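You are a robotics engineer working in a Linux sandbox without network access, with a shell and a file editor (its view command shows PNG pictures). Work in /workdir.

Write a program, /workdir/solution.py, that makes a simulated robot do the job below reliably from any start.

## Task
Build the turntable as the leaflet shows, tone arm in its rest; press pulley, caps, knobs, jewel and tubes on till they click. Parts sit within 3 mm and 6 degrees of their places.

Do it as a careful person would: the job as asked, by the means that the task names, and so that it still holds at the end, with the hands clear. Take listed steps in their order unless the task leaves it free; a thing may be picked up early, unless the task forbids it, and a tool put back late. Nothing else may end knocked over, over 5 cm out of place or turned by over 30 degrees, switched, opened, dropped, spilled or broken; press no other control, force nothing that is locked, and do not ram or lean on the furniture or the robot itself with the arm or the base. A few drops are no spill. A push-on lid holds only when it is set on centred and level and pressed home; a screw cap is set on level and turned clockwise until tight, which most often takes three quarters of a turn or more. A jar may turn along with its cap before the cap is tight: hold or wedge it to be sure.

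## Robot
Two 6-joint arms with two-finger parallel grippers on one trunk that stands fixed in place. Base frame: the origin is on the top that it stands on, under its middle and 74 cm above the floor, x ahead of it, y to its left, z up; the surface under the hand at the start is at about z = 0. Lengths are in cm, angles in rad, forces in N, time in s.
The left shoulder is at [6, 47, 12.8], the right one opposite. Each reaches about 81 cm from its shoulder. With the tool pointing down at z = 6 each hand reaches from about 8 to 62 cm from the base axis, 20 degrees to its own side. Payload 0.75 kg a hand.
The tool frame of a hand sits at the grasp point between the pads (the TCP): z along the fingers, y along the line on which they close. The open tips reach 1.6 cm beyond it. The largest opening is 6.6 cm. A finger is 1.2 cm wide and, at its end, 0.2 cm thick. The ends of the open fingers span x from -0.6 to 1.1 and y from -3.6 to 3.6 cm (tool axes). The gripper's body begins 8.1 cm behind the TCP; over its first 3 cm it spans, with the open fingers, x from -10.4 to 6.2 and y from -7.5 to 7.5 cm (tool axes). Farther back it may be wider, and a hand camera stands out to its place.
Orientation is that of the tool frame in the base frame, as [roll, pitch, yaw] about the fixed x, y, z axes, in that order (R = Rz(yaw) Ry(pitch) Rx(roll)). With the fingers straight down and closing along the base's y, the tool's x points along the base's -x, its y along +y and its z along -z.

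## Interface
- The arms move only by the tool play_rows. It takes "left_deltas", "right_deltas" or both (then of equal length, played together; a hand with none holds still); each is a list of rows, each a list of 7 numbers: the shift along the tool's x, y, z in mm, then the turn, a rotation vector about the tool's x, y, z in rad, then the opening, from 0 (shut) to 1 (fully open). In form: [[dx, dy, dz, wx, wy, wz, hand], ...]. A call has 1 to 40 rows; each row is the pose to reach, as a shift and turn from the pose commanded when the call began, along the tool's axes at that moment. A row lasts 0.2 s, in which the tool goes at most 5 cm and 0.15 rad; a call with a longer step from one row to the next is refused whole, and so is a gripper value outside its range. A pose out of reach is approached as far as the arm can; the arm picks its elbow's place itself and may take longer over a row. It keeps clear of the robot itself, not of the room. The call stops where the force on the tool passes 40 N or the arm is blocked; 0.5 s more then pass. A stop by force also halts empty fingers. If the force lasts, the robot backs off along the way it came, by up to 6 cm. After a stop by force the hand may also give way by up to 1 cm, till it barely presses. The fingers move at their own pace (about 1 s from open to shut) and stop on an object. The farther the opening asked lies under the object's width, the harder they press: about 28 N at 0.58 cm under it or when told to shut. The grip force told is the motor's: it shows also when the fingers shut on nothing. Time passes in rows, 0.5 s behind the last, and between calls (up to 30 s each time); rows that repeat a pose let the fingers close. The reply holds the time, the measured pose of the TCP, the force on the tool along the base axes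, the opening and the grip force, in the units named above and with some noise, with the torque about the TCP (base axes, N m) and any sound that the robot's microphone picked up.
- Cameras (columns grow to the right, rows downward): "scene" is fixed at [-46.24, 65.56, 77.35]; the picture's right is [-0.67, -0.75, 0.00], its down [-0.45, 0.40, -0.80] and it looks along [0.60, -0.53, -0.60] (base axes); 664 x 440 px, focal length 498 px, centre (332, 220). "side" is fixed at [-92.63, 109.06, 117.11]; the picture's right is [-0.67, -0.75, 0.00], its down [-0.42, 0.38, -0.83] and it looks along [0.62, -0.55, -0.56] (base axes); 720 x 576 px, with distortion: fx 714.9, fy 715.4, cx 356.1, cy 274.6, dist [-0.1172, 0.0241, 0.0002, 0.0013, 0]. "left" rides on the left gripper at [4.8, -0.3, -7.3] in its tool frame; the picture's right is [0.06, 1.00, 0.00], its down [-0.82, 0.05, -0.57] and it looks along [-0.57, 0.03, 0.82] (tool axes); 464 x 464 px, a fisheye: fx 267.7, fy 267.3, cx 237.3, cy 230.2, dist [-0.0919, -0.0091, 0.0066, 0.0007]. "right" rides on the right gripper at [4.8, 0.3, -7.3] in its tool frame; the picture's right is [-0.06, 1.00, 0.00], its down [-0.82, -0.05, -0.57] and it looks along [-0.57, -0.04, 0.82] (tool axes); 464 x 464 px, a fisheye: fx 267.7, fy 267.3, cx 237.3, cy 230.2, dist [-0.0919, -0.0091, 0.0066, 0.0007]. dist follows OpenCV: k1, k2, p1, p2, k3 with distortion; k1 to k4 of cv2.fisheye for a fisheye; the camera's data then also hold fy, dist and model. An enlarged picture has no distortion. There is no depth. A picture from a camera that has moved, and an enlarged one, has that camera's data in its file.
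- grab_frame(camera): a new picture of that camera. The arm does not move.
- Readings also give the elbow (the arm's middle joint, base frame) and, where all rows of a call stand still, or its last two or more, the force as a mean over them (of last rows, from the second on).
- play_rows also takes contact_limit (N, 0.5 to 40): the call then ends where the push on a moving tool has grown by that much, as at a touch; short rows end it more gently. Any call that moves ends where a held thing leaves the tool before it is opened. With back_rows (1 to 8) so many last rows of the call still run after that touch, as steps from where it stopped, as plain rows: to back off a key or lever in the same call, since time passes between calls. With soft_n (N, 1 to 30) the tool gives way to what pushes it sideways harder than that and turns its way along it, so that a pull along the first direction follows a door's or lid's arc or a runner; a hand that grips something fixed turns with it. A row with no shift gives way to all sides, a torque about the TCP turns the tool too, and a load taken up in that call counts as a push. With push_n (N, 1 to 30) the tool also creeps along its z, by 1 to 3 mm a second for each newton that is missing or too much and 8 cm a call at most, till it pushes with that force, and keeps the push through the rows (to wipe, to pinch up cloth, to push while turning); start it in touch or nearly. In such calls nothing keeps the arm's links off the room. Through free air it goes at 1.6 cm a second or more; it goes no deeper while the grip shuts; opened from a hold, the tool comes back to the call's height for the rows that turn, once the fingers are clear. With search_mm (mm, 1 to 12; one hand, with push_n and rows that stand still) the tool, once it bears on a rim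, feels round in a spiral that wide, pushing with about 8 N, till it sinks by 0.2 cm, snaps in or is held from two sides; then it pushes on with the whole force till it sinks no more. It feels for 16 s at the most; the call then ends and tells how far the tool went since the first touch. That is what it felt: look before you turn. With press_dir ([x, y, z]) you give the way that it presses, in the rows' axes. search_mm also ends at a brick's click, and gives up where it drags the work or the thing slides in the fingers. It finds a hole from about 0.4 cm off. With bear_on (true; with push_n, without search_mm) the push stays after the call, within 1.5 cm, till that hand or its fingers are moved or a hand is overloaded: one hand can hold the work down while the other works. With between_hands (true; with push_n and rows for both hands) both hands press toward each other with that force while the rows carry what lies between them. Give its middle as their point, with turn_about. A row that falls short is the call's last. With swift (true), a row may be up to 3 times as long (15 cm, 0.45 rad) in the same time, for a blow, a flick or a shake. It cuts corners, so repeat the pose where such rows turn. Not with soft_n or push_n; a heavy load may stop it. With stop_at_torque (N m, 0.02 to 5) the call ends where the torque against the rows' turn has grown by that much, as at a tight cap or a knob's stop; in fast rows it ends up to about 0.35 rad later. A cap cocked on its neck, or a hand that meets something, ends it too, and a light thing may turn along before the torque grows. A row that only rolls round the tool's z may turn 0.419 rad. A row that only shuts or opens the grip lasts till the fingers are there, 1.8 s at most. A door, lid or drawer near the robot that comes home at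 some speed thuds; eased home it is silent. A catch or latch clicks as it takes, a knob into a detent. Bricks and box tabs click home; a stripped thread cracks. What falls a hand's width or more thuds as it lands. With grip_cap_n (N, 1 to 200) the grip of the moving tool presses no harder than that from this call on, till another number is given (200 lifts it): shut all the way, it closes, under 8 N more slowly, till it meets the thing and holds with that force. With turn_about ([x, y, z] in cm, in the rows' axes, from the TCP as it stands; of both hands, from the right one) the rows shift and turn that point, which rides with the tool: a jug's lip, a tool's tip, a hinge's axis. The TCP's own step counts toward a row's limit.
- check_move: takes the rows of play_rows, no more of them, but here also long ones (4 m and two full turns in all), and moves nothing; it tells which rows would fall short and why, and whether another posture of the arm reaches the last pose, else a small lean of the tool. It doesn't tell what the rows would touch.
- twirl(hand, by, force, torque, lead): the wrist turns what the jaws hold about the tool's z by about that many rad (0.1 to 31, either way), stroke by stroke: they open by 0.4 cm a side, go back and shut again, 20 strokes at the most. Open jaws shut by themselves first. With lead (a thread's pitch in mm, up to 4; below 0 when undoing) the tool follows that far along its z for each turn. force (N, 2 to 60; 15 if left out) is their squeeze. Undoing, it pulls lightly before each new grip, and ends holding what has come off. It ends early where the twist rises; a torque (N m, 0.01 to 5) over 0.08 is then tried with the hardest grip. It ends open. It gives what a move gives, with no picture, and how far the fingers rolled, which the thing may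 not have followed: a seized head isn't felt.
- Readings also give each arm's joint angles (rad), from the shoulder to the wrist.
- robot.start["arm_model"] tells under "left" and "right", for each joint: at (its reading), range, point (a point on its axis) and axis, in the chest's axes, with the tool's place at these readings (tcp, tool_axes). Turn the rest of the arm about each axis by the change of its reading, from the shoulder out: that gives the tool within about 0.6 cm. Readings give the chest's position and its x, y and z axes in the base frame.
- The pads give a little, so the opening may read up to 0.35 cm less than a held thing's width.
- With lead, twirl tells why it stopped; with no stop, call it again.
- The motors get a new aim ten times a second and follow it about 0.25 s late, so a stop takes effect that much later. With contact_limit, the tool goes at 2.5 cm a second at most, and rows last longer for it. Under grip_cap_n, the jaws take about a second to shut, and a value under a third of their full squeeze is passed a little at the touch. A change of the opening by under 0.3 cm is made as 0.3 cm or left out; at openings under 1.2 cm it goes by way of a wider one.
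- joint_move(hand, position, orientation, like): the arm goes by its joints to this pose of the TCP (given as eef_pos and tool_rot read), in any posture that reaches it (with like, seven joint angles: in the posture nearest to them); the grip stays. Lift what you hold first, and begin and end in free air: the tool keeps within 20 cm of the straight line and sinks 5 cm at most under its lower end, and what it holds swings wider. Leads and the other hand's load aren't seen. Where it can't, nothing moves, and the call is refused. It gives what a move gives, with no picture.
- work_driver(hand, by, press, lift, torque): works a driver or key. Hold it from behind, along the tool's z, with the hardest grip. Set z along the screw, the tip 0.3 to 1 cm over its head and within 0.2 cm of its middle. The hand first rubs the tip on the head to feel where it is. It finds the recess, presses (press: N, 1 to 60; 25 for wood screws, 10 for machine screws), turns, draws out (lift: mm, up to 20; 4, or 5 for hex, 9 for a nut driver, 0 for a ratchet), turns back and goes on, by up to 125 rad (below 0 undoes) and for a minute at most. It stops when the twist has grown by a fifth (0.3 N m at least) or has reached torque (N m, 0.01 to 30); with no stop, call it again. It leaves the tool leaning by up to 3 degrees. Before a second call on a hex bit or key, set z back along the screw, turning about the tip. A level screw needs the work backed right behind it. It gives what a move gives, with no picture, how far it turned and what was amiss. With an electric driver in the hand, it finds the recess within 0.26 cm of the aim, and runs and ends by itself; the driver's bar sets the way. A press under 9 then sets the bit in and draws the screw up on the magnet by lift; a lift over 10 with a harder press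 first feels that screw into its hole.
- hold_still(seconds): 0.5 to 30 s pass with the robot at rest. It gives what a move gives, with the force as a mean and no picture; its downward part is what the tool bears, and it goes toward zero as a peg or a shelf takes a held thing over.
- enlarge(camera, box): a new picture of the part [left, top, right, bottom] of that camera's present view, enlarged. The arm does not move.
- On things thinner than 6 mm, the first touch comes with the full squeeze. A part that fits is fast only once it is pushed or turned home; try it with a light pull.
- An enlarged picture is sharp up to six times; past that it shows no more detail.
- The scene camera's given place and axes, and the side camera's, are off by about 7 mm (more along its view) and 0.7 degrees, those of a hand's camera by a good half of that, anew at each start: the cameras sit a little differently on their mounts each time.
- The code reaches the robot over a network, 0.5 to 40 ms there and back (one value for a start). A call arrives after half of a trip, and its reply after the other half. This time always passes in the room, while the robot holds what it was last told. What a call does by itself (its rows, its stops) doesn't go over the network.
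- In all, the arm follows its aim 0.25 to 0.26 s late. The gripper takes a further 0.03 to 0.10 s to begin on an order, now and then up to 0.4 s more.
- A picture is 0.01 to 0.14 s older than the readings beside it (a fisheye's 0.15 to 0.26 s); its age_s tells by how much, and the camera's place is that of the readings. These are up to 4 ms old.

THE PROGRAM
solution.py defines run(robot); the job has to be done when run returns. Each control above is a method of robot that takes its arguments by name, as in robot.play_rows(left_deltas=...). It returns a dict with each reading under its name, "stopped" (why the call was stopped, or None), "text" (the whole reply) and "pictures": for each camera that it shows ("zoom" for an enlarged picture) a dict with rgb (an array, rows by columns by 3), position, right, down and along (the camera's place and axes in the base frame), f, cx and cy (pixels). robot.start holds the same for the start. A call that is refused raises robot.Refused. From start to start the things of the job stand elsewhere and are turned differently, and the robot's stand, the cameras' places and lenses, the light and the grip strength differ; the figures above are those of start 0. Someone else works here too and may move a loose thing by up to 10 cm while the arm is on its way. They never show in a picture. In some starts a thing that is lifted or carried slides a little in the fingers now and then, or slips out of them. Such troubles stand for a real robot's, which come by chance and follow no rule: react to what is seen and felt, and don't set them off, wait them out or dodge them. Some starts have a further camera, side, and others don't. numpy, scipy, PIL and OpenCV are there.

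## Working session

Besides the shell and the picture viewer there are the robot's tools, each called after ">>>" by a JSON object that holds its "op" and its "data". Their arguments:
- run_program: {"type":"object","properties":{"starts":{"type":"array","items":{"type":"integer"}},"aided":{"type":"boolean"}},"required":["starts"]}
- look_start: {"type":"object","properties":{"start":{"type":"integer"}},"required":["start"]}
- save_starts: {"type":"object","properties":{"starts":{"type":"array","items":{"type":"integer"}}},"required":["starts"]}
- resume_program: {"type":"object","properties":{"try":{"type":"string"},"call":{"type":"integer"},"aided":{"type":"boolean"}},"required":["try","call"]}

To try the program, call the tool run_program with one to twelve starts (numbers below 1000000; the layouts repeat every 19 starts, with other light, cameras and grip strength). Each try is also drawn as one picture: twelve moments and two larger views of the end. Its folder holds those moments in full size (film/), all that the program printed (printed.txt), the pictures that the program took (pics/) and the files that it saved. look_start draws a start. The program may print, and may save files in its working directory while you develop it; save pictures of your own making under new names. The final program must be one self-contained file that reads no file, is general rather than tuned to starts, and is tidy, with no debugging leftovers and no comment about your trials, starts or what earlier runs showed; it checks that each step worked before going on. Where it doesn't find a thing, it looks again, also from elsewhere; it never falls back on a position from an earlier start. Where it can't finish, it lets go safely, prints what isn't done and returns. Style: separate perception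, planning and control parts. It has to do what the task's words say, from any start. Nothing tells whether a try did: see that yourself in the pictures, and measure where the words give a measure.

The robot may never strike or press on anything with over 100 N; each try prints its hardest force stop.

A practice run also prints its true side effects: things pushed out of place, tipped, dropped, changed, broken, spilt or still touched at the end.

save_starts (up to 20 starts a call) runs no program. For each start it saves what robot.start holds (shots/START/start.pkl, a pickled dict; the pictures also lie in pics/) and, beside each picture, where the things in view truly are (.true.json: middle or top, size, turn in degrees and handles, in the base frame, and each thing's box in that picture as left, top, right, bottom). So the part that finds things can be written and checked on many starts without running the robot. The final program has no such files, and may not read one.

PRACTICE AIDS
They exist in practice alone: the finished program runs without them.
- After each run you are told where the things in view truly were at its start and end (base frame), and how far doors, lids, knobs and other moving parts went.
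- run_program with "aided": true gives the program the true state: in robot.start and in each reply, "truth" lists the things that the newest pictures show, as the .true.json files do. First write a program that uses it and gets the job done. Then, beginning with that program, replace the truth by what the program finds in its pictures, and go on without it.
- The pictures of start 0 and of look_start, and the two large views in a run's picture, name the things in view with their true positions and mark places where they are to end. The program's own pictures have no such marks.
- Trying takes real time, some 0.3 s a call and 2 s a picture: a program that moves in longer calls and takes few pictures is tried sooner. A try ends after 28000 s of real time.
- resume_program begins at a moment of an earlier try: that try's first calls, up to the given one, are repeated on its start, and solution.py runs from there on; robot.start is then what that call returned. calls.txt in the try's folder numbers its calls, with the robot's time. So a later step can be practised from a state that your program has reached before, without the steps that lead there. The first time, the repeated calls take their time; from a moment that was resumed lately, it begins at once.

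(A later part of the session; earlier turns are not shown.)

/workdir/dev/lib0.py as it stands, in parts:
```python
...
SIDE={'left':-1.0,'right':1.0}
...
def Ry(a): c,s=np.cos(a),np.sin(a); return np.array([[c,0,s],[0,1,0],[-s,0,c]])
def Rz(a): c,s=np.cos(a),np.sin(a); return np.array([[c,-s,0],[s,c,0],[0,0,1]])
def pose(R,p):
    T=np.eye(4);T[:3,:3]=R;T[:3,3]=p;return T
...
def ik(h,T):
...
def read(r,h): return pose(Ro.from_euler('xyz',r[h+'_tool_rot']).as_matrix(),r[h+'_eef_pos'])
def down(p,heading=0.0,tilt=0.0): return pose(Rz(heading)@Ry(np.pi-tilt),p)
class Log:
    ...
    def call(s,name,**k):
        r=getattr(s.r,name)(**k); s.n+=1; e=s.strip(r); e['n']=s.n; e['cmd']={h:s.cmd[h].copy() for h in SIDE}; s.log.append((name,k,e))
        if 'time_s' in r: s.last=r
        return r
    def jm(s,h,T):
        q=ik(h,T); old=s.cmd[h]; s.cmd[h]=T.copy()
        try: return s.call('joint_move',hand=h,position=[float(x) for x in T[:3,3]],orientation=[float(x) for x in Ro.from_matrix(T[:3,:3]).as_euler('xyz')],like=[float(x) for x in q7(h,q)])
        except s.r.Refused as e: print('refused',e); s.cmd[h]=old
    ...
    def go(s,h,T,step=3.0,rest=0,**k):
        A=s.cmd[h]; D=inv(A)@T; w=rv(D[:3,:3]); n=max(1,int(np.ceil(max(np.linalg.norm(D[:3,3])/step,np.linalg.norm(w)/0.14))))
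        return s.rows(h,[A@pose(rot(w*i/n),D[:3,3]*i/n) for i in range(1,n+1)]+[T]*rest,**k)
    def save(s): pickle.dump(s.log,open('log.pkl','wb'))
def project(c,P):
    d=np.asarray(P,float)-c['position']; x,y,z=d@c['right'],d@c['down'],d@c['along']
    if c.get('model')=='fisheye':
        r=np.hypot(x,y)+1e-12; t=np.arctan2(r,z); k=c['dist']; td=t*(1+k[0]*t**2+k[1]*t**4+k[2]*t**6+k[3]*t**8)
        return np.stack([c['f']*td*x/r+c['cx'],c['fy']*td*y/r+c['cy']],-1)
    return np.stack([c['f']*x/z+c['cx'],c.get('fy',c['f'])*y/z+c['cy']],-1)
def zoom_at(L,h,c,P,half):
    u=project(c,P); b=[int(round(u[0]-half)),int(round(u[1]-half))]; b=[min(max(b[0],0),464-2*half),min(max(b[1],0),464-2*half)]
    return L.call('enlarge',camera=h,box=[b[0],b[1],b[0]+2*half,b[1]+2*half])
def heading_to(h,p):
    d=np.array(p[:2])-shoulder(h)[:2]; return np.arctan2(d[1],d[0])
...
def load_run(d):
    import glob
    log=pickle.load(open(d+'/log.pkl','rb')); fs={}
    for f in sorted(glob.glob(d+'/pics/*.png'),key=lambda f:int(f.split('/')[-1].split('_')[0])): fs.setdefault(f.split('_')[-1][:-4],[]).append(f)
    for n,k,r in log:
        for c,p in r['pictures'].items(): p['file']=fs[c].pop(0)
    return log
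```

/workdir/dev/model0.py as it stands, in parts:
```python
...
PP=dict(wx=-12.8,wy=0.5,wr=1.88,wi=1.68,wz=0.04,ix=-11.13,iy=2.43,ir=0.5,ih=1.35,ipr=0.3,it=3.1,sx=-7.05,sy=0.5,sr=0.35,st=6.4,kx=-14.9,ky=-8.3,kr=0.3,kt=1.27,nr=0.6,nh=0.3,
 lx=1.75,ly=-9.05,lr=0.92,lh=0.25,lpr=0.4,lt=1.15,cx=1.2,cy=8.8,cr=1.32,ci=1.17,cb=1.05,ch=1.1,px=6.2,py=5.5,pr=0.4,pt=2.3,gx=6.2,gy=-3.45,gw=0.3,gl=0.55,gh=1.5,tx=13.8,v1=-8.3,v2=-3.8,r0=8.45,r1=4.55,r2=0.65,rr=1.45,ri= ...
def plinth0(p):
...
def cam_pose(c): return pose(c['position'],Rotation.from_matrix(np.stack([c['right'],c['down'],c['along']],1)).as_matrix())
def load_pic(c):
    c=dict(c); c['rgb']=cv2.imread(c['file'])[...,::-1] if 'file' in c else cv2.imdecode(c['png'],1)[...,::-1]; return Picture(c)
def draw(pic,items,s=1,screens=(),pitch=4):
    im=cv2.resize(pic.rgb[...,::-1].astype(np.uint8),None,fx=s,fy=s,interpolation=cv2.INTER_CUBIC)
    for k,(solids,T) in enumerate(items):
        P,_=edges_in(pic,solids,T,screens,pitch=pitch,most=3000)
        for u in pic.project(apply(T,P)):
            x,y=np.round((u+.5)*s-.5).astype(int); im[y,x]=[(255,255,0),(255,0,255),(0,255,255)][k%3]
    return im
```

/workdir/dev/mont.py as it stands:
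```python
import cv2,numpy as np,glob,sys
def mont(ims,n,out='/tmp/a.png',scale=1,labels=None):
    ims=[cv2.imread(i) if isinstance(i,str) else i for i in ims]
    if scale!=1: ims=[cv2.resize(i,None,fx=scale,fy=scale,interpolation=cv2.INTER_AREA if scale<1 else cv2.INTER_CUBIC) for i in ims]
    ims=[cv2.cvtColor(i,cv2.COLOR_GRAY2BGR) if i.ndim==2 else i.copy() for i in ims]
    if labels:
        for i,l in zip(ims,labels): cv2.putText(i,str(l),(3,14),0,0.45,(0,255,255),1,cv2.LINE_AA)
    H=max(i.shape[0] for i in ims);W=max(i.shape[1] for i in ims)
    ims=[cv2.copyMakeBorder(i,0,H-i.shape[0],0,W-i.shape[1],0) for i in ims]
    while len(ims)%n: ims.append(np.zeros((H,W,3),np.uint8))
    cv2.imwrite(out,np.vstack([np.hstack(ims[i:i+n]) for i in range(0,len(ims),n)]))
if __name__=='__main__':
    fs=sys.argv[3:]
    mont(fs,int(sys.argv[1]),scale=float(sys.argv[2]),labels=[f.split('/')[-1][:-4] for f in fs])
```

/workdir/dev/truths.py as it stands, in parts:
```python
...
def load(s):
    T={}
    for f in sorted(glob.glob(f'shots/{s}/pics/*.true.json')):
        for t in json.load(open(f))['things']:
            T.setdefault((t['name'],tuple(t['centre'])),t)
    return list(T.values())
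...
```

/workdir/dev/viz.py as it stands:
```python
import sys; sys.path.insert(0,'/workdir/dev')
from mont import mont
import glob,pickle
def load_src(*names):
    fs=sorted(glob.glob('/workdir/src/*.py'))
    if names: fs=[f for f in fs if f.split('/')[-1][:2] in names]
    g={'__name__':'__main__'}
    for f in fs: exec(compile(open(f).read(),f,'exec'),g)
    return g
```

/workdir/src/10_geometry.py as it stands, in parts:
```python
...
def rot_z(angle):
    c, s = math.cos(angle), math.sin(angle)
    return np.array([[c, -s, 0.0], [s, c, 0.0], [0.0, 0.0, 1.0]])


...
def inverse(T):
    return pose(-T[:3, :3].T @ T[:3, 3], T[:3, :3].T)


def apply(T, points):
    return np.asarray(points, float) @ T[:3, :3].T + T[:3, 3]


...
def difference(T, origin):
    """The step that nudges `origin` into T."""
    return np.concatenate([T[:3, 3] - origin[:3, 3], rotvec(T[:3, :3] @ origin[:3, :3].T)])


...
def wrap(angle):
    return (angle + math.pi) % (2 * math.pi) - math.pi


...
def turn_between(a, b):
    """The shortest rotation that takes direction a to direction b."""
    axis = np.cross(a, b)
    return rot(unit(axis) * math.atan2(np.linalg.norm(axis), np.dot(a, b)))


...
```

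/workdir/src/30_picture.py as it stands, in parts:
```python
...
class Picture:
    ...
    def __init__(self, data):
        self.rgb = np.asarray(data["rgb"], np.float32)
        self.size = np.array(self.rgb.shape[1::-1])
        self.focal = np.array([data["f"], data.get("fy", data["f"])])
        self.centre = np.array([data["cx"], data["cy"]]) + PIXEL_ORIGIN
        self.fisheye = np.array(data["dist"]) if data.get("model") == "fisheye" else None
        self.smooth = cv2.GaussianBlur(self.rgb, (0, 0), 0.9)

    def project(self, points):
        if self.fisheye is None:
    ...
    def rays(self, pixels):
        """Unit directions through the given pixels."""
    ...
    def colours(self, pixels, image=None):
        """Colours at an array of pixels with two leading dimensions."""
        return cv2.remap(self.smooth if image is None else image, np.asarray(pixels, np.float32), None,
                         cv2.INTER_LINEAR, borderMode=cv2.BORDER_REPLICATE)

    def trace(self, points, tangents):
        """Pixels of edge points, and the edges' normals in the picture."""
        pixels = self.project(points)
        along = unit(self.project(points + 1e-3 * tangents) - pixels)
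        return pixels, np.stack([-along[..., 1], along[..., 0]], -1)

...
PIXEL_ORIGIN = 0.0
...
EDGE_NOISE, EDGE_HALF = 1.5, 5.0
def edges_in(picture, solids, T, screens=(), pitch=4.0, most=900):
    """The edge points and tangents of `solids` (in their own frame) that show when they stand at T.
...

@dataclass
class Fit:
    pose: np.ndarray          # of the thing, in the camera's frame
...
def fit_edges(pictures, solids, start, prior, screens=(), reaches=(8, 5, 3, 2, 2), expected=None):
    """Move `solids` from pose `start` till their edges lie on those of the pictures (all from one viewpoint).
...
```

```bash
cd /workdir; python3 - <<'E'
s=open('src/30_picture.py').read()
s=s.replace('''        self.smooth = cv2.GaussianBlur(self.rgb, (0, 0), 0.9)
''','''        self.smooth = cv2.GaussianBlur(self.rgb, (0, 0), 0.9)
        self._edge_maps = {}
''')
s=s.replace('''

PIXEL_ORIGIN''','''
    def edge_maps(self, slack):
        """For each of eight edge directions, how clearly such an edge lies within `slack` pixels of each pixel."""
        if slack not in self._edge_maps:
            gx, gy = (cv2.Sobel(self.smooth, cv2.CV_32F, *order, scale=1 / 8) for order in ((1, 0), (0, 1)))
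            xx, xy, yy = (gx * gx).sum(2), (gx * gy).sum(2), (gy * gy).sum(2)
            maps = []
            for angle in np.arange(8) * math.pi / 8:
                c, s = math.cos(angle), math.sin(angle)
                across, along = (np.sqrt(np.maximum(a * a * xx + 2 * a * b * xy + b * b * yy, 0))
                                 for a, b in ((c, s), (-s, c)))
                strength = np.maximum(across - 1.5 * along - EDGE_NOISE, 0)
                clarity = cv2.dilate(strength / (strength + EDGE_HALF), np.ones((2 * slack + 1,) * 2))
                maps.append(cv2.GaussianBlur(clarity, (0, 0), 0.5 + 0.5 * slack))
            self._edge_maps[slack] = maps
        return self._edge_maps[slack]


PIXEL_ORIGIN''')
s=s.replace('''@dataclass
class Fit:''','''def sweep(picture, solids, T, reach, screens=(), slack=1):
    """Slide the outline of `solids` over the picture by up to `reach` pixels. Returns the best score and pose."""
    points, tangents = edges_in(picture, solids, T, screens, most=300)
    if len(points) < 10:
        return 0.0, T
    points = apply(T, points)
    pixels, normals = picture.trace(points, tangents @ T[:3, :3].T)
    bins = np.round(np.arctan2(normals[:, 1], normals[:, 0]) * 8 / math.pi).astype(int) % 8
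    maps, reach = picture.edge_maps(slack), int(reach)
    scores = np.zeros((2 * reach + 1,) * 2, np.float32)
    for (u, v), k in zip(np.round(pixels).astype(int) - reach, bins):
        window = maps[k][max(v, 0):v + 2 * reach + 1, max(u, 0):u + 2 * reach + 1]
        scores[max(-v, 0):, max(-u, 0):][:window.shape[0], :window.shape[1]] += window
    v, u = np.unravel_index(np.argmax(scores), scores.shape)
    middle = pixels.mean(0)
    turn = turn_between(*picture.rays([middle, middle + [u - reach, v - reach]]))
    return float(scores[v, u]) / len(points), pose(rotation=turn) @ T


@dataclass
class Fit:''')
open('src/30_picture.py','w').write(s)
E
cat > /tmp/t2.py <<'E'
exec(open('/workdir/dev/viz.py').read()); globals().update(load_src()); exec(open('/workdir/dev/model0.py').read())
import lib0,time
S=plinth0(PP); out=[]
for d in sys.argv[1:]:
  log=lib0.load_run(d); t=log[0][2]['truth'][0]; W=pose([*t['centre'][:2],4.5],rot_z(np.radians(t['yaw']))); out=[]
  for n,k,r in log:
    if 'time_s' in r: last=r
    if n!='grab_frame': continue
    h=k['camera']; c=r['pictures'][h]; p=load_pic(c); T=inverse(cam_pose(c))@W
    best=max((sweep(p,S,pose(rotation=rot_z(a))@T,35,slack=2) for a in np.radians([-4,-2,0,2,4])),key=lambda x:x[0])
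    f=fit_edges([p],S,best[1],np.diag([1,1,1,100,100,100.])*.2,reaches=(14,10,7,5,3,2,2))
    out.append(dict(h=h,c=c,fit=f.pose,info=f.information,sup=f.support,count=f.count,last=last,W=W,sw=best[0]))
  pickle.dump(out,open('/tmp/cal_%s.pkl'%d.split('start')[-1],'wb'))
  print(np.round([o['sup'] for o in out],2)[list(range(40))+list(range(77,117))])
mont([draw(load_pic(o['c']),[(S,o['fit'])],1.3,pitch=3) for o in out[0:120:20]],3)
E
time python3 /tmp/t2.py runs/007_start1 runs/007_start14
```

```text
[0.54 0.47 0.5  0.51 0.41 0.44 0.48 0.41 0.43 0.45 0.51 0.45 0.4  0.46
 0.39 0.41 0.37 0.45 0.5  0.49 0.53 0.38 0.37 0.43 0.4  0.48 0.38 0.46
 0.45 0.53 0.38 0.46 0.48 0.35 0.5  0.46 0.53 0.35 0.58 0.47 0.53 0.37
 0.44 0.51 0.52 0.53 0.46 0.53 0.52 0.47 0.54 0.45 0.52 0.48 0.41 0.51
 0.47 0.45 0.52 0.46 0.46 0.49 0.53 0.41 0.46 0.5  0.45 0.42 0.51 0.49
 0.48 0.51 0.54 0.42 0.45 0.52 0.38 0.52 0.48 0.5 ]
[0.45 0.47 0.43 0.36 0.46 0.4  0.51 0.31 0.57 0.51 0.48 0.56 0.53 0.38
 0.46 0.49 0.41 0.55 0.41 0.37 0.49 0.43 0.34 0.33 0.5  0.52 0.45 0.33
 0.46 0.39 0.5  0.51 0.57 0.36 0.44 0.57 0.47 0.5  0.48 0.45 0.51 0.48
 0.53 0.57 0.36 0.52 0.37 0.55 0.52 0.56 0.5  0.46 0.52 0.45 0.59 0.4
 0.49 0.47 0.57 0.5  0.53 0.55 0.52 0.54 0.38 0.54 0.49 0.47 0.49 0.54
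 0.53 0.6  0.53 0.48 0.58 0.44 0.52 0.52 0.52 0.47]
real	0m47.161s
user	0m43.935s
sys	0m0.818s
```

View /tmp/a.png

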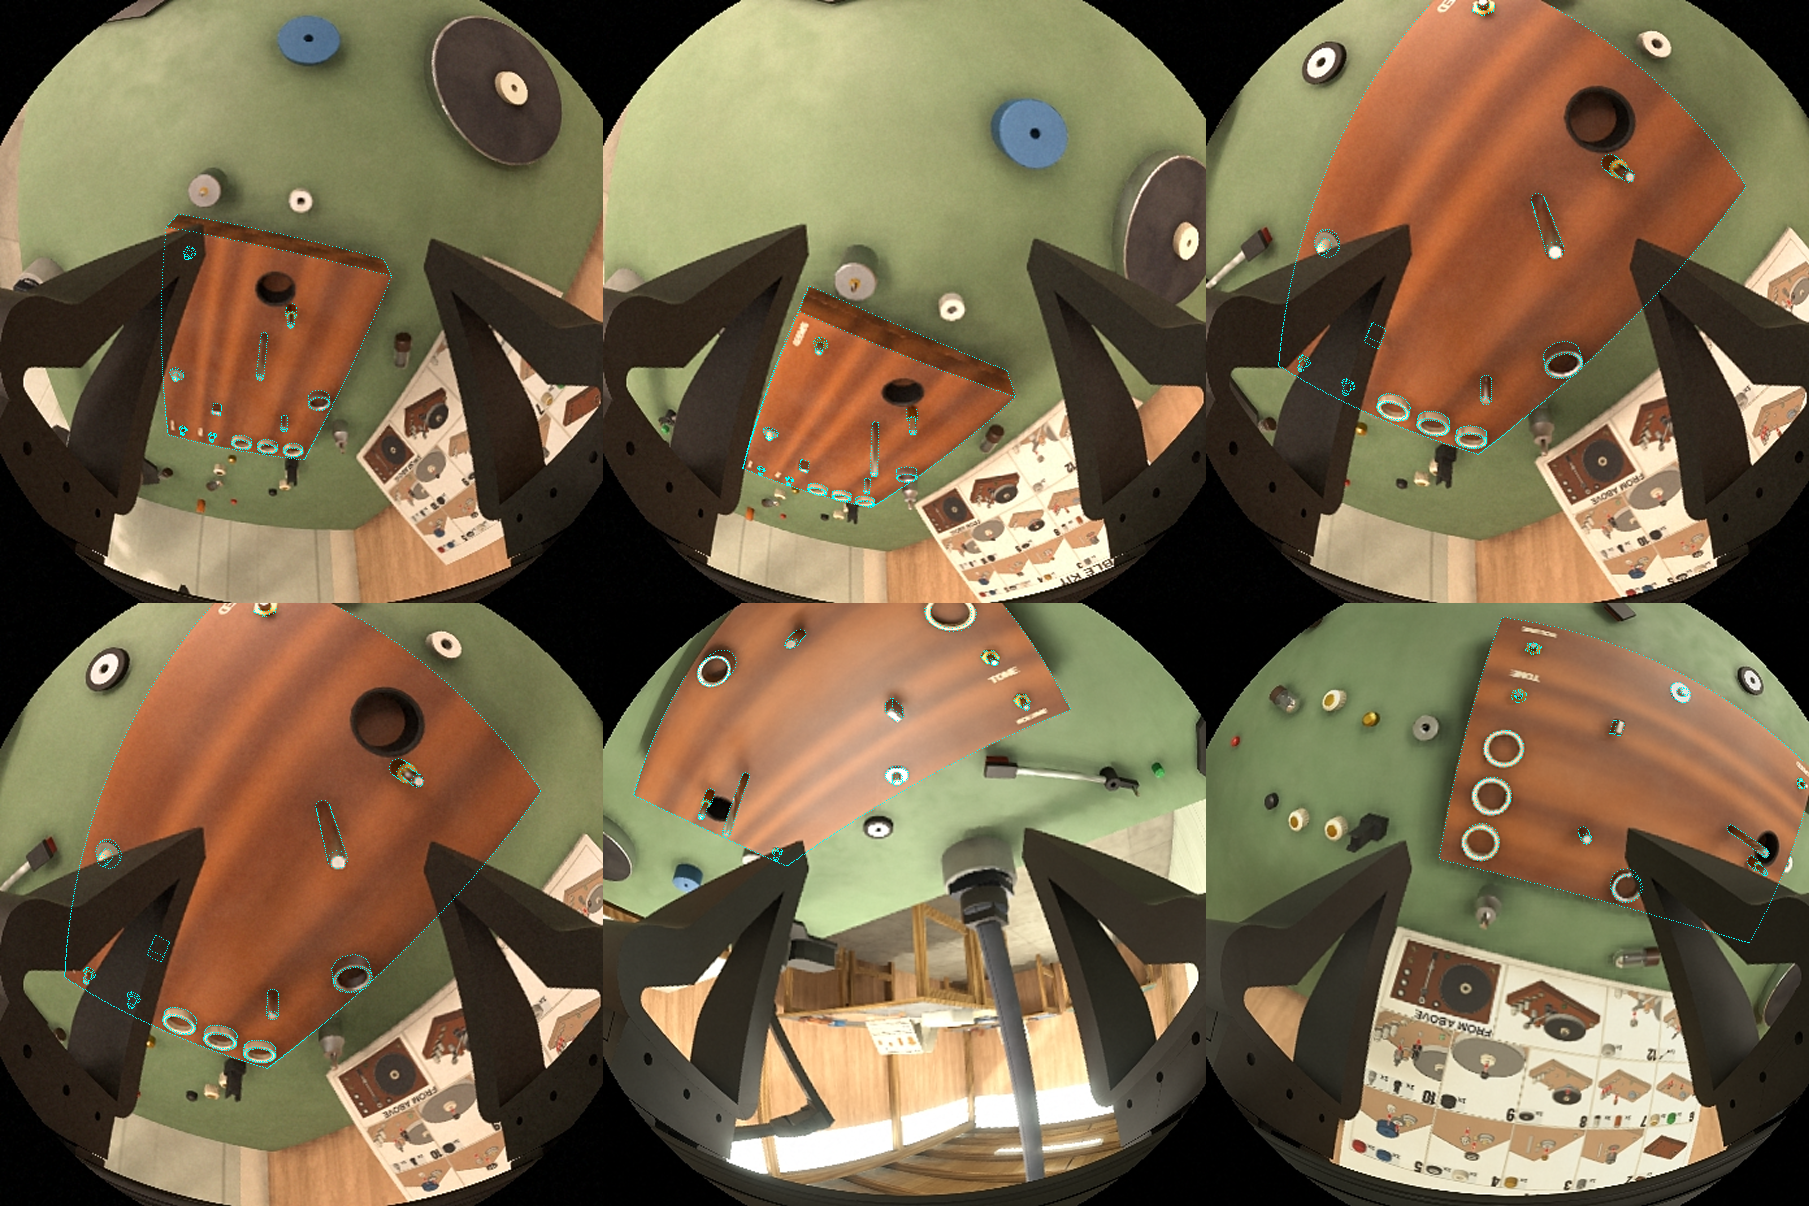

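```bash
cd /workdir; cat > /tmp/t3.py <<'E'
exec(open('/workdir/dev/viz.py').read()); globals().update(load_src()); exec(open('/workdir/dev/model0.py').read())
import lib0
np.set_printoptions(precision=2,suppress=True,linewidth=200)
out=pickle.load(open('/tmp/cal_1.pkl','rb'))
for h in ('left','right'):
    O=[o for o in out if o['h']==h]
    TCs=[inverse(lib0.read(o['last'],h))@cam_pose(o['c']) for o in O]; TC=pose(np.mean([t[:3,3] for t in TCs],0),Rotation.from_matrix([t[:3,:3] for t in TCs]).mean().as_matrix())
    print(h,TC[:3].round(4).tolist(),np.std([difference(t,TC) for t in TCs],0)*[1,1,1,57,57,57])
    for i,o in enumerate(O):
        Tr=cam_pose(o['c'])@inverse(TC); Tt=o['W']@inverse(o['fit'])@inverse(TC); qr=lib0.ik(h,Tr); qt=lib0.ik(h,Tt); qc=lib0.ik(h,o['last']['cmd'][h])
        if qt is None: continue
        if (i<14 or (i>=40 and h=='left')): print(i,np.degrees(qr).round(0).astype(int),'true-read',np.degrees(wrap(qt-qr)),'read-cmd',np.degrees(wrap(qr-qc)), *([difference(Tr,cam_pose(O[40]['c'])@inverse(TC))[:3]@rot_z(qr[0]), difference(Tt,O[40]['W']@inverse(O[40]['fit'])@inverse(TC))[:3]@rot_z(qr[0])] if i>=40 else []))
E
python3 /tmp/t3.py | sed 's/  */ /g'
```

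```text
left [[0.06, -0.8168, -0.5738, 4.7908], [0.9982, 0.049, 0.0347, -0.3175], [-0.0003, -0.5748, 0.8183, -7.325]] [0.02 0.02 0.02 0.04 0.04 0.03]
0 [-59 45 27 0 109 -77] true-read [-0.64 -0.45 0.72 2.18 -0.28 4.36] read-cmd [ 0.07 0.4 1.67 -0.08 -0.66 -0.32]
1 [-45 10 84 3 93 35] true-read [-0.98 0.95 -1.7 2.07 0.88 3.21] read-cmd [-0.19 1.59 -0.08 -0.16 0.18 -0.45]
2 [-58 41 36 0 105 131] true-read [-0.86 0.46 -1.02 2.04 0.79 2.9 ] read-cmd [ 0.18 0.4 1.2 0.2 -0.08 -0.22]
3 [-48 28 45 -6 102 47] true-read [-0.76 0.83 -1.62 2.1 0.7 4.13] read-cmd [-0.24 0.35 1.16 0.13 -0.24 -0.3 ]
4 [-64 20 78 0 84 53] true-read [-0.19 1.23 -2.65 1.44 1.22 4.24] read-cmd [ 0.1 1.88 -0.22 -0.01 0.4 -0.53]
5 [-69 11 84 -4 71 17] true-read [-0.56 1.05 -1.22 2.55 0.88 5.91] read-cmd [ 0.25 1.78 -0.2 0.16 0.59 0.48]
6 [-58 22 61 0 98 38] true-read [-0.78 0.84 -1.51 2.06 0.68 4.24] read-cmd [-0.11 0.71 0.13 -0.06 0.7 0.01]
7 [-52 32 44 -14 114 -59] true-read [-0.78 -0.12 0.14 2.61 -0.24 5.62] read-cmd [-0.26 0.47 1.09 0.1 -0.18 0.29]
8 [-68 37 36 0 108 -78] true-read [ 1.03 -0.18 0.13 0.42 1.25 5.87] read-cmd [-0.33 0.23 1.55 -0.22 -0.15 0.4 ]
9 [-34 -31 124 -3 85 37] true-read [-1.65 0.72 -0.59 2.23 0.11 3.27] read-cmd [-0.69 0.49 1.17 0.21 -0.06 -0.66]
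10 [-64 25 62 0 94 -92] true-read [-0.63 -0.65 0.76 2.17 -0.04 5.23] read-cmd [ 0.2 0.38 1.26 -0.1 -0.15 0.34]
11 [-22 -1 101 -19 78 81] true-read [-1.21 0.37 -0.75 2.33 0.41 3.24] read-cmd [-0.29 1.15 0.28 0.24 -0.18 -0.37]
12 [-53 28 62 0 91 64] true-read [-0.88 0.67 -1.11 2.08 0.43 4.15] read-cmd [ 0.25 0.39 1.05 -0.15 -0.16 0.35]
13 [-57 5 93 -2 56 5] true-read [-0.89 0.88 -1.5 2.91 1.3 5.05] read-cmd [ 0.27 1.73 -0.26 0.07 0.69 0.56]
40 [-60 26 68 0 88 1] true-read [ 0.1 -0.35 -0.23 2.22 0.55 6.23] read-cmd [ 0.17 0.53 0.9 -0.08 0.31 0.52] [0. 0. 0.] [0. 0. 0.]
41 [-60 27 67 0 88 0] true-read [-0.62 0.42 -0.72 2.06 0.36 4.36] read-cmd [ 0.2 0.46 0.98 -0.08 0.14 0.43] [0.23 0.03 0.01] [ 0.52 -0.63 -0.39]
42 [-60 27 66 0 88 0] true-read [-0.61 0.38 -0.63 2.09 0.27 4.37] read-cmd [ 0.17 0.56 0.75 -0.08 0.27 0.41] [ 0.48 -0. 0.04] [ 0.76 -0.64 -0.37]
43 [-60 28 65 0 89 0] true-read [-0.56 0.5 -0.9 2.04 0.39 4.38] read-cmd [ 0.17 0.42 0.89 -0.09 0.29 0.42] [ 0.61 -0. 0.09] [ 0.96 -0.62 -0.28]
44 [-60 28 65 0 89 0] true-read [-0.6 0.43 -0.84 2.13 0.35 4.38] read-cmd [ 0.15 0.47 0.94 -0.09 0.2 0.32] [ 0.83 -0.02 0.02] [ 1.16 -0.65 -0.33]
45 [-60 29 63 0 89 0] true-read [-0.59 0.43 -0.8 2.06 0.35 4.38] read-cmd [ 0.18 0.67 0.57 -0.08 0.35 0.34] [1.12 0.01 0.03] [ 1.44 -0.64 -0.34]
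46 [-60 29 63 0 90 0] true-read [-0.58 0.61 -1.08 2.07 0.49 4.41] read-cmd [ 0.17 0.56 0.67 -0.09 0.32 0.33] [ 1.29 -0. 0.07] [ 1.67 -0.64 -0.31]
47 [-60 29 63 0 90 0] true-read [-0.59 0.64 -1.15 2.09 0.5 4.39] read-cmd [ 0.17 1.05 -0.14 -0.09 0.61 0.34] [1.31 0. 0.08] [ 1.71 -0.64 -0.29]
48 [-60 29 63 0 89 0] true-read [-0.6 0.64 -1.5 2.06 0.71 4.37] read-cmd [ 0.19 1.57 -0.34 -0.07 0.43 0.35] [ 1.27 0.02 -0.26] [ 1.72 -0.64 -0.45]
49 [-60 29 64 0 89 0] true-read [-0.59 0.56 -1.34 2.08 0.57 4.38] read-cmd [ 0.17 2.09 -0.23 -0.08 0.39 0.34] [ 1.06 0. -0.76] [ 1.5 -0.64 -0.96]
50 [-60 29 65 0 88 0] true-read [-0.56 0.87 -1.57 2.04 0.72 4.39] read-cmd [ 0.17 1.93 0.08 -0.09 0.28 0.34] [ 0.77 0. -0.77] [ 1.27 -0.63 -1.13]
51 [-60 28 66 0 88 0] true-read [-0.58 0.79 -1.37 2.08 0.63 4.36] read-cmd [ 0.16 2.02 -0.11 -0.1 0.32 0.33] [ 0.64 -0.01 -0.75] [ 1.09 -0.64 -1.13]
52 [-60 28 66 0 88 0] true-read [-0.58 0.72 -1.31 2.07 0.58 4.39] read-cmd [ 0.17 2.23 -0.36 -0.09 0.35 0.33] [ 0.53 -0. -0.79] [ 0.97 -0.63 -1.14]
53 [-60 28 67 0 88 0] true-read [-0.59 0.56 -1. 2.12 0.39 4.37] read-cmd [-0.1 2.03 -0.08 -0.09 0.26 0.08] [ 0.45 -0.03 -0.77] [ 0.84 -0.65 -1.14]
54 [-60 28 67 0 88 0] true-read [-0.57 0.59 -1.1 2.05 0.52 4.42] read-cmd [-0.3 2.02 0.03 -0.09 0.16 -0.16] [ 0.44 0. -0.82] [ 0.82 -0.63 -1.16]
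55 [-60 28 67 0 88 1] true-read [-0.79 0.61 -1.11 2.06 0.53 4.28] read-cmd [-0.14 1.97 0.12 -0.08 0.09 -0.18] [ 0.43 0.33 -0.81] [ 0.81 -0.48 -1.18]
56 [-60 28 67 0 88 1] true-read [-0.71 0.57 -1.03 2.09 0.46 4.33] read-cmd [-0.21 1.92 0.15 -0.1 0.07 -0.19] [ 0.43 0.47 -0.79] [ 0.8 -0.26 -1.16]
57 [-59 28 67 0 88 1] true-read [-0.72 0.6 -1.11 2.06 0.5 4.28] read-cmd [-0.22 1.86 0.24 -0.07 0.03 -0.18] [ 0.41 0.67 -0.79] [ 0.8 -0.09 -1.14]
58 [-59 28 67 0 88 1] true-read [-0.7 0.67 -1.18 2.02 0.52 4.37] read-cmd [-0.13 1.86 0.18 -0.09 0.14 -0.15] [ 0.41 0.94 -0.75] [ 0.81 0.18 -1.13]
59 [-59 28 67 0 88 1] true-read [-0.57 0.66 -1.17 2.03 0.55 4.39] read-cmd [ 0.1 1.87 0.16 -0.08 0.15 0.09] [ 0.41 0.94 -0.75] [ 0.79 0.3 -1.13]
60 [-59 28 67 0 88 1] true-read [-0.51 0.61 -1.14 2.06 0.54 4.4 ] read-cmd [ 0.27 1.94 0.1 -0.08 0.35 0.3 ] [ 0.36 0.88 -0.78] [ 0.73 0.3 -1.13]
61 [-59 28 67 0 88 1] true-read [-0.49 0.6 -1.15 2.07 0.54 4.42] read-cmd [ 0.29 1.94 0.12 -0.09 0.38 0.35] [ 0.33 0.7 -0.78] [ 0.72 0.15 -1.12]
62 [-59 28 67 0 88 1] true-read [-0.56 0.57 -1. 2.12 0.58 4.33] read-cmd [ 0.31 1.88 0.15 -0.09 0.2 0.4 ] [ 0.38 0.51 -0.76] [ 0.7 -0.09 -1.14]
63 [-60 28 67 0 88 1] true-read [-0.49 0.54 -1.01 2.04 0.47 4.43] read-cmd [ 0.3 1.91 0.09 -0.08 -0.02 0.39] [ 0.48 0.31 -0.75] [ 0.84 -0.25 -1.1 ]
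64 [-60 28 67 0 88 0] true-read [-0.53 0.65 -1.19 2.07 0.55 4.37] read-cmd [ 0.3 1.85 0.2 -0.08 -0.08 0.39] [ 0.45 0.11 -0.76] [ 0.86 -0.47 -1.11]
65 [-60 28 67 0 88 0] true-read [-0.57 0.55 -1.05 2.05 0.41 4.38] read-cmd [ 0.26 1.91 0.51 -0.08 -0.31 0.29] [ 0.42 0.08 -0.77] [ 0.82 -0.55 -1.11]
66 [-60 28 67 0 88 0] true-read [-0.59 0.63 -1.08 2.04 0.32 4.35] read-cmd [ 0.25 1.79 0.9 -0.08 -0.38 0.3 ] [ 0.3 0.07 -0.66] [ 0.75 -0.57 -1.05]
67 [-60 27 67 0 88 0] true-read [-0.63 0.59 -1.02 2.11 0.34 4.34] read-cmd [ 0.24 1.66 1.25 -0.08 -0.54 0.25] [ 0.22 0.06 -0.54] [ 0.64 -0.6 -0.93]
68 [-60 27 67 0 89 0] true-read [-0.59 0.65 -1.07 2.04 0.42 4.39] read-cmd [ 0.24 1.69 1.43 -0.08 -0.37 0.26] [ 0.1 0.06 -0.46] [ 0.51 -0.58 -0.87]
69 [-60 27 66 0 89 0] true-read [-0.57 0.7 -1.17 2.04 0.45 4.4 ] read-cmd [ 0.23 1.68 1.48 -0.09 -0.36 0.26] [ 0.09 0.05 -0.27] [ 0.53 -0.58 -0.68]
70 [-60 27 66 0 89 0] true-read [-0.58 0.64 -0.95 2.02 0.41 4.39] read-cmd [ 0.24 1.63 1.27 -0.07 -0.4 0.27] [0.2 0.06 0.07] [ 0.56 -0.58 -0.4 ]
71 [-60 27 66 0 89 0] true-read [-0.56 0.68 -1.22 2.04 0.71 4.39] read-cmd [ 0.22 1.63 0.8 -0.09 -0.14 0.26] [0.27 0.04 0.12] [ 0.63 -0.58 -0.24]
72 [-60 27 66 0 89 0] true-read [-0.58 0.63 -1.16 2.06 0.57 4.37] read-cmd [ 0.23 1.61 0.47 -0.09 -0.05 0.26] [0.36 0.05 0.11] [ 0.74 -0.58 -0.25]
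73 [-60 27 66 0 89 0] true-read [-0.56 0.63 -1.2 2.02 0.66 4.4 ] read-cmd [ 0.23 1.66 0.06 -0.08 0.06 0.25] [0.47 0.05 0.08] [ 0.84 -0.58 -0.25]
74 [-60 27 66 0 88 0] true-read [-0.55 0.69 -1.43 2.02 0.79 4.41] read-cmd [ 0.22 1.61 0.11 -0.08 0.05 0.25] [ 0.44 0.04 -0.11] [ 0.85 -0.58 -0.38]
75 [-60 27 66 0 88 0] true-read [-0.6 0.57 -1.25 2.08 0.66 4.35] read-cmd [ 0.22 1.63 0.09 -0.08 0.06 0.26] [ 0.44 0.04 -0.31] [ 0.83 -0.6 -0.57]
76 [-60 27 67 0 88 0] true-read [-0.53 0.67 -1.3 2.02 0.65 4.47] read-cmd [ 0.2 1.59 0.13 -0.09 0.08 0.21] [ 0.42 0.02 -0.5 ] [ 0.83 -0.58 -0.81]
right [[-0.0599, -0.8164, -0.5744, 4.7754], [0.9982, -0.0492, -0.0342, 0.2884], [-0.0003, -0.5754, 0.8179, -7.3567]] [0.01 0.02 0.02 0.05 0.04 0.04]
0 [ 47 21 71 0 90 -51] true-read [ 0.01 0.33 -1.02 -0.39 1.26 -0.72] read-cmd [ 0.36 1.54 0.47 -0.13 -0.03 0.44]
1 [ 14 -33 123 20 63 -39] true-read [ 0.2 1.18 -1.27 -0.64 1.22 -1.18] read-cmd [ 0.27 0.82 -0.05 -0.42 0.49 -0.19]
2 [ 64 22 67 0 92 -43] true-read [-0.65 -0.9 0.51 0.35 0.63 -1.08] read-cmd [-0.15 0.38 1.04 0.15 -0.19 0.27]
3 [ 34 23 57 18 112 -118] true-read [ 0.01 0.76 -1.91 -0.55 1.79 -0.47] read-cmd [-0.24 1.01 0.79 -0.2 -0.43 0.07]
4 [ 57 23 58 0 101 134] true-read [-0.5 0.08 -0.72 0.21 1.07 -1.31] read-cmd [-0.15 0.7 0.44 -0.11 0.18 -0.41]
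5 [ 75 32 58 -28 98 104] true-read [-0.64 -0.73 -0.26 1.42 0.72 -0.16] read-cmd [-0.13 0.6 0.06 0.71 0.15 0.36]
6 [72 -3 88 0 96 10] true-read [-0.69 -0.4 0.01 0.03 0.9 -1.37] read-cmd [ 0.28 0.2 1.17 -0.31 -0.08 0.33]
7 [ 49 -7 92 4 89 -30] true-read [ 0.1 0.44 -0.72 -0.32 1.41 0.16] read-cmd [ 0.2 1.21 -0.03 -0.15 0.26 0.24]
8 [ 59 37 44 0 100 -23] true-read [-0.17 -0.21 -0.42 0.08 1.29 -0.78] read-cmd [-0.25 0.23 1.4 0.12 -0.4 -0.37]
9 [ 77 30 50 -19 94 66] true-read [-0.33 -0.31 -0.28 0.32 0.81 -0.74] read-cmd [-0.37 0.49 0.9 0.43 0.08 -0.29]
10 [ 48 2 92 0 88 -45] true-read [-0.27 0.45 -1.09 -0.39 1.19 -0.41] read-cmd [ 0.45 1.33 0.2 -0.38 0.03 0.53]
11 [ 4 -21 115 33 87 -91] true-read [ 0.3 1.56 -1.68 -1.26 1.31 -0.32] read-cmd [ 0.53 0.83 0.1 -0.72 0.04 0.7 ]
12 [50 11 82 0 88 64] true-read [-0.49 0.24 -0.78 0.11 1.17 -1.21] read-cmd [-0.04 0.64 0.07 0.12 -0.08 0.14]
13 [ 50 23 55 15 94 122] true-read [-0.42 0.21 -0.42 -0.39 1.31 -1.92] read-cmd [ 0.06 0.25 1.26 -0.12 -0.38 -0.59]
```

```bash
cd /workdir; cat > exp/e4.py <<'E'
def run(robot):
    L=Log(robot); tr={t['name']:t for t in robot.start['truth']}
    sc=robot.start['pictures']['scene']
    park={'left':down([25,55,30]),'right':down([25,-55,30])}
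    L.jm('left',park['left'])
    # gripper silhouettes
    h='right'; p=np.array([22,-8,45.]); a=heading_to(h,p)
    for roll,op in ((0,1.),(0,0.),(np.pi/2,0.3),(3.0,0.3)):
        T=pose(Rz(a)@Ry(np.pi/2)@Rz(roll),p); L.jm(h,T); L.go(h,T,op=op,rest=4)
        u=project(sc,p-T[:3,2]*8); L.call('enlarge',camera='scene',box=[int(u[0]-110),int(u[1]-85),int(u[0]+110),int(u[1]+85)]); print('grip',L.n,end='; ')
    L.jm(h,park[h])
    for h in SIDE:
        T=down([12,-SIDE[h]*70,22],-SIDE[h]*1.9,-0.35) if h=='left' else down([44,-58,18],-0.3,-0.4)
        L.jm(h,T)
        for op in (1.,.7,.4,.2,0.):
            L.go(h,T,op=op,rest=4); L.call('grab_frame',camera=h); L.call('enlarge',camera=h,box=[122,130,352,360]); print('fing',L.n,L.last[h+'_opening'],end='; ')
        L.go(h,T,op=1.,rest=4); L.jm(h,park[h])
    def look(h,P,a,tilt,dist,half,tag):
        R=Rz(a)@Ry(np.pi-tilt); T=pose(R,np.array(P)-R@[1.5,0,dist]); U=T.copy(); U[2,3]=max(U[2,3],20)
        if ik(h,T) is None or ik(h,U) is None: return
        if L.jm(h,U) is None: return
        L.go(h,T,rest=1); c=L.call('grab_frame',camera=h)['pictures'][h]; zoom_at(L,h,c,P,half); print(tag,L.n,end='; '); L.go(h,U)
    t=tr['tone arm']; R=Rz(np.radians(t['yaw'])); c=np.array(t['centre'])
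    for y in (-7,7):
        for a,tilt in ((0.15,-0.2),(0.15,0.6),(1.7,0.3)): look('right',c+R@[0,y,0],a,tilt,8,75,'arm')
    c=np.array(tr['arm rest']['centre'])
    for a,tilt in ((0.87,0.65),(-0.7,0.65),(0.2,-0.1)): look('right',c,a,tilt,9,65,'rest')
    t=tr['turntable plinth']; R=Rz(np.radians(t['yaw'])); c=np.array([*t['centre'][:2],4.5])
    for P in ((13.8,6.5,.5),(13.8,-6,.7),(6.2,5.5,1.2),(6.2,-3.5,1),(1.2,8.8,.5),(1.75,-9,.5)):
        for da,tilt in ((0,0.45),(-1.4,0.1)): Q=c+R@P; look('right',Q,heading_to('right',Q)+da,tilt,7,70,'pl')
    L.jm('right',park['right'])
    for P in ((-12.8,.5,0),(-11.1,2.4,2),(-7,.5,5),(-14.9,-8.3,.7)):
        for da,tilt in ((0,0.45),(1.4,0.1)): Q=c+R@P; look('left',Q,heading_to('left',Q)+da,tilt,9,70,'pl')
    c=np.array(tr['platter']['centre'])
    look('left',c+[0,0,1],-0.4,0.6,9,70,'platter'); look('left',c+[-8,3,-1],-0.4,0.7,9,70,'platter')
    L.save()
E
cat dev/lib0.py exp/e4.py > solution.py
```

```text
(no output)
```

>>> {"op": "run_program", "data": {"starts": [1], "aided": true}}

```text
start 1: the program ran to its end; ended at 175 s after 196 calls; force stops 0; side effects: none; picture: runs/008_start1/film.png
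truly, at the start (base frame, cm): turntable plinth middle [31.6, -2.3, 5.5], turned -92.0 degrees; motor middle [23.4, 26.9, 2.3], turned -127.0 degrees; idler wheel middle [14.6, 2.2, 0.5], turned 172.0 degrees; thrust bearing middle [16.2, 26.1, 0.6], turned -74.0 degrees; drive drum middle [16.9, 35.8, 1.3], turned 58.0 degrees; platter middle [41.1, 33.9, 1.9], turned -103.0 degrees; counterweight middle [8.5, -15.9, 0.7], turned 97.0 degrees; arm rest middle [55.0, -29.9, 2.9], turned -40.0 degrees; arm pillar middle [35.4, -32.5, 2.9], turned 100.0 degrees; capacitor middle [9.5, -20.4, 1.9], turned 125.0 degrees; tone arm middle [24.4, -40.0, 1.6], turned -171.0 degrees; motor pulley middle [8.4, -34.3, 0.7], turned 110.0 degrees; idler cap middle [34.4, -51.9, 0.6], turned 56.0 degrees; spindle cap middle [60.2, -29.3, 0.7], turned -126.0 degrees; lamp jewel middle [44.7, -24.7, 0.7], turned 111.0 degrees; plain knob middle [41.3, -29.6, 0.9], turned 76.0 degrees
truly, at the end (base frame, cm): turntable plinth middle [31.6, -2.3, 5.5], turned -92.0 degrees; motor middle [23.4, 26.9, 2.3], turned -127.0 degrees; idler wheel middle [14.6, 2.2, 0.5], turned 172.0 degrees; thrust bearing middle [16.2, 26.1, 0.6], turned -74.0 degrees; drive drum middle [16.9, 35.8, 1.3], turned 58.0 degrees; platter middle [41.1, 33.9, 1.9], turned -103.0 degrees; counterweight middle [8.5, -15.9, 0.7], turned 97.0 degrees; arm rest middle [55.0, -29.9, 2.9], turned -40.0 degrees; arm pillar middle [35.4, -32.5, 2.9], turned 100.0 degrees; capacitor middle [9.5, -20.4, 1.9], turned 125.0 degrees; tone arm middle [24.4, -40.0, 1.6], turned -171.0 degrees; motor pulley middle [8.4, -34.3, 0.7], turned 110.0 degrees; idler cap middle [34.4, -51.9, 0.6], turned 56.0 degrees; spindle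 cap middle [60.2, -29.3, 0.7], turned -126.0 degrees; lamp jewel middle [44.7, -24.7, 0.7], turned 111.0 degrees; plain knob middle [41.3, -29.6, 0.9], turned 76.0 degrees
grip 4; grip 7; grip 10; grip 13; fing 18 6.6; fing 21 4.6; fing 24 2.6; fing 27 1.3; fing 30 0.0; fing 36 6.56; fing 39 4.66; fing 42 2.66; fing 45 1.36; fing 48 0.0; arm 54; arm 59; arm 64; arm 69; arm 74; arm 79; rest 84; rest 89; pl 94; pl 99; pl 104; pl 109; pl 114; pl 119; pl 124; pl 129; pl 134; pl 139; pl 144; pl 150; pl 155; pl 160; pl 165; pl 170; pl 175; pl 180; pl 185; platter 190; platter 195;
```

```bash
cd /workdir; cat > /tmp/g.py <<'E'
exec(open('/workdir/dev/viz.py').read()); globals().update(load_src()); exec(open('/workdir/dev/model0.py').read())
import lib0
log=lib0.load_run('runs/008_start1'); ims=[]
for n,k,r in log:
    if 'time_s' in r: last=r
    if n=='enlarge' and k['camera']=='scene':
        c=r['pictures']['zoom']; p=load_pic(c); T=inverse(cam_pose(c))@lib0.read(last,'right'); s=32
        # resample on the tool plane that faces the camera
        ax=0 if abs(T[2,0])<0.6 else 1
        a,z=np.meshgrid(np.arange(-13,13,1/s),np.arange(-19,4,1/s)); P=np.zeros(a.shape+(3,)); P[...,ax]=a; P[...,2]=z
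        im=(255*(p.colours(p.project(apply(T,P)),p.rgb)/255)**0.6)[...,::-1].astype(np.uint8).copy()
        for g in range(-12,13,2): cv2.line(im,((g+13)*s,0),((g+13)*s,2000),(0,200,255) if g==0 else (120,120,60),1); cv2.putText(im,str(g),((g+13)*s,730),0,.4,(0,0,255))
        for g in range(-18,4,2): cv2.line(im,(0,(g+19)*s),(2000,(g+19)*s),(0,200,255) if g==0 else (120,120,60),1); cv2.putText(im,str(g),(0,(g+19)*s),0,.4,(0,0,255))
        ims.append(im); print(ax,inverse(T)[:3,3])
mont(ims,2)
E
python3 /tmp/g.py
```

```text
1 [-75.33676856  16.38908524  -3.03896169]
1 [-75.44714985  15.6267131   -2.9017955 ]
0 [15.55806543 75.49304594 -2.75652224]
1 [76.87157006 -5.44504325 -2.55466628]
```

View /tmp/a.png

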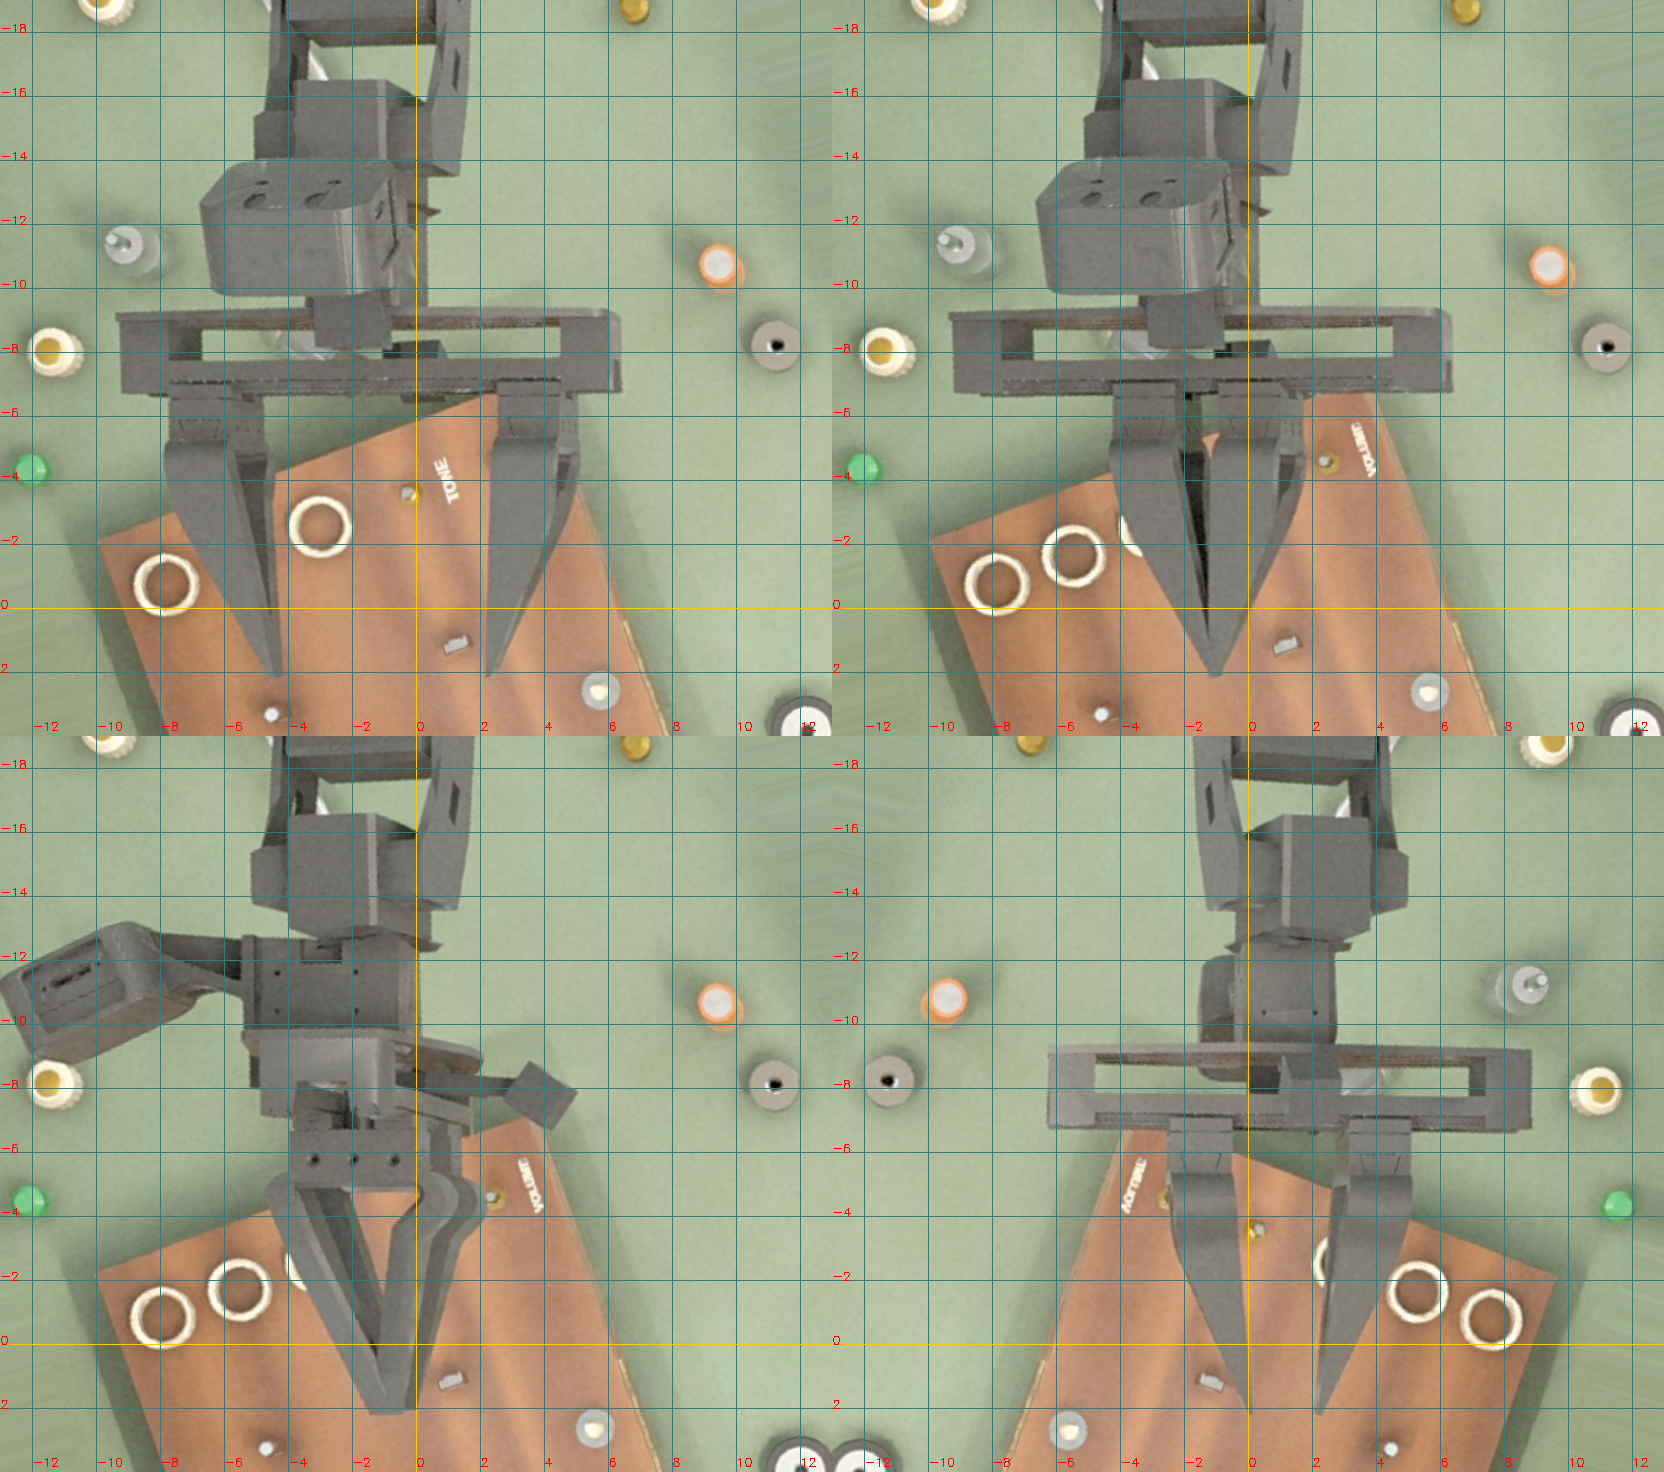

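```bash
cd /workdir; python3 - <<'E'
import glob,sys
sys.path.insert(0,'dev')
from mont import mont
import cv2,numpy as np
z=sorted(glob.glob('runs/008_start1/pics/*zoom.png')); print(len(z))
g=lambda f:(255*(cv2.imread(f)/255)**0.6).astype('u1')
mont([g(z[i]) for i in (4,6,8,11,14,15,16,17,18,19,20,21)],4)
E
```

```text
43
```

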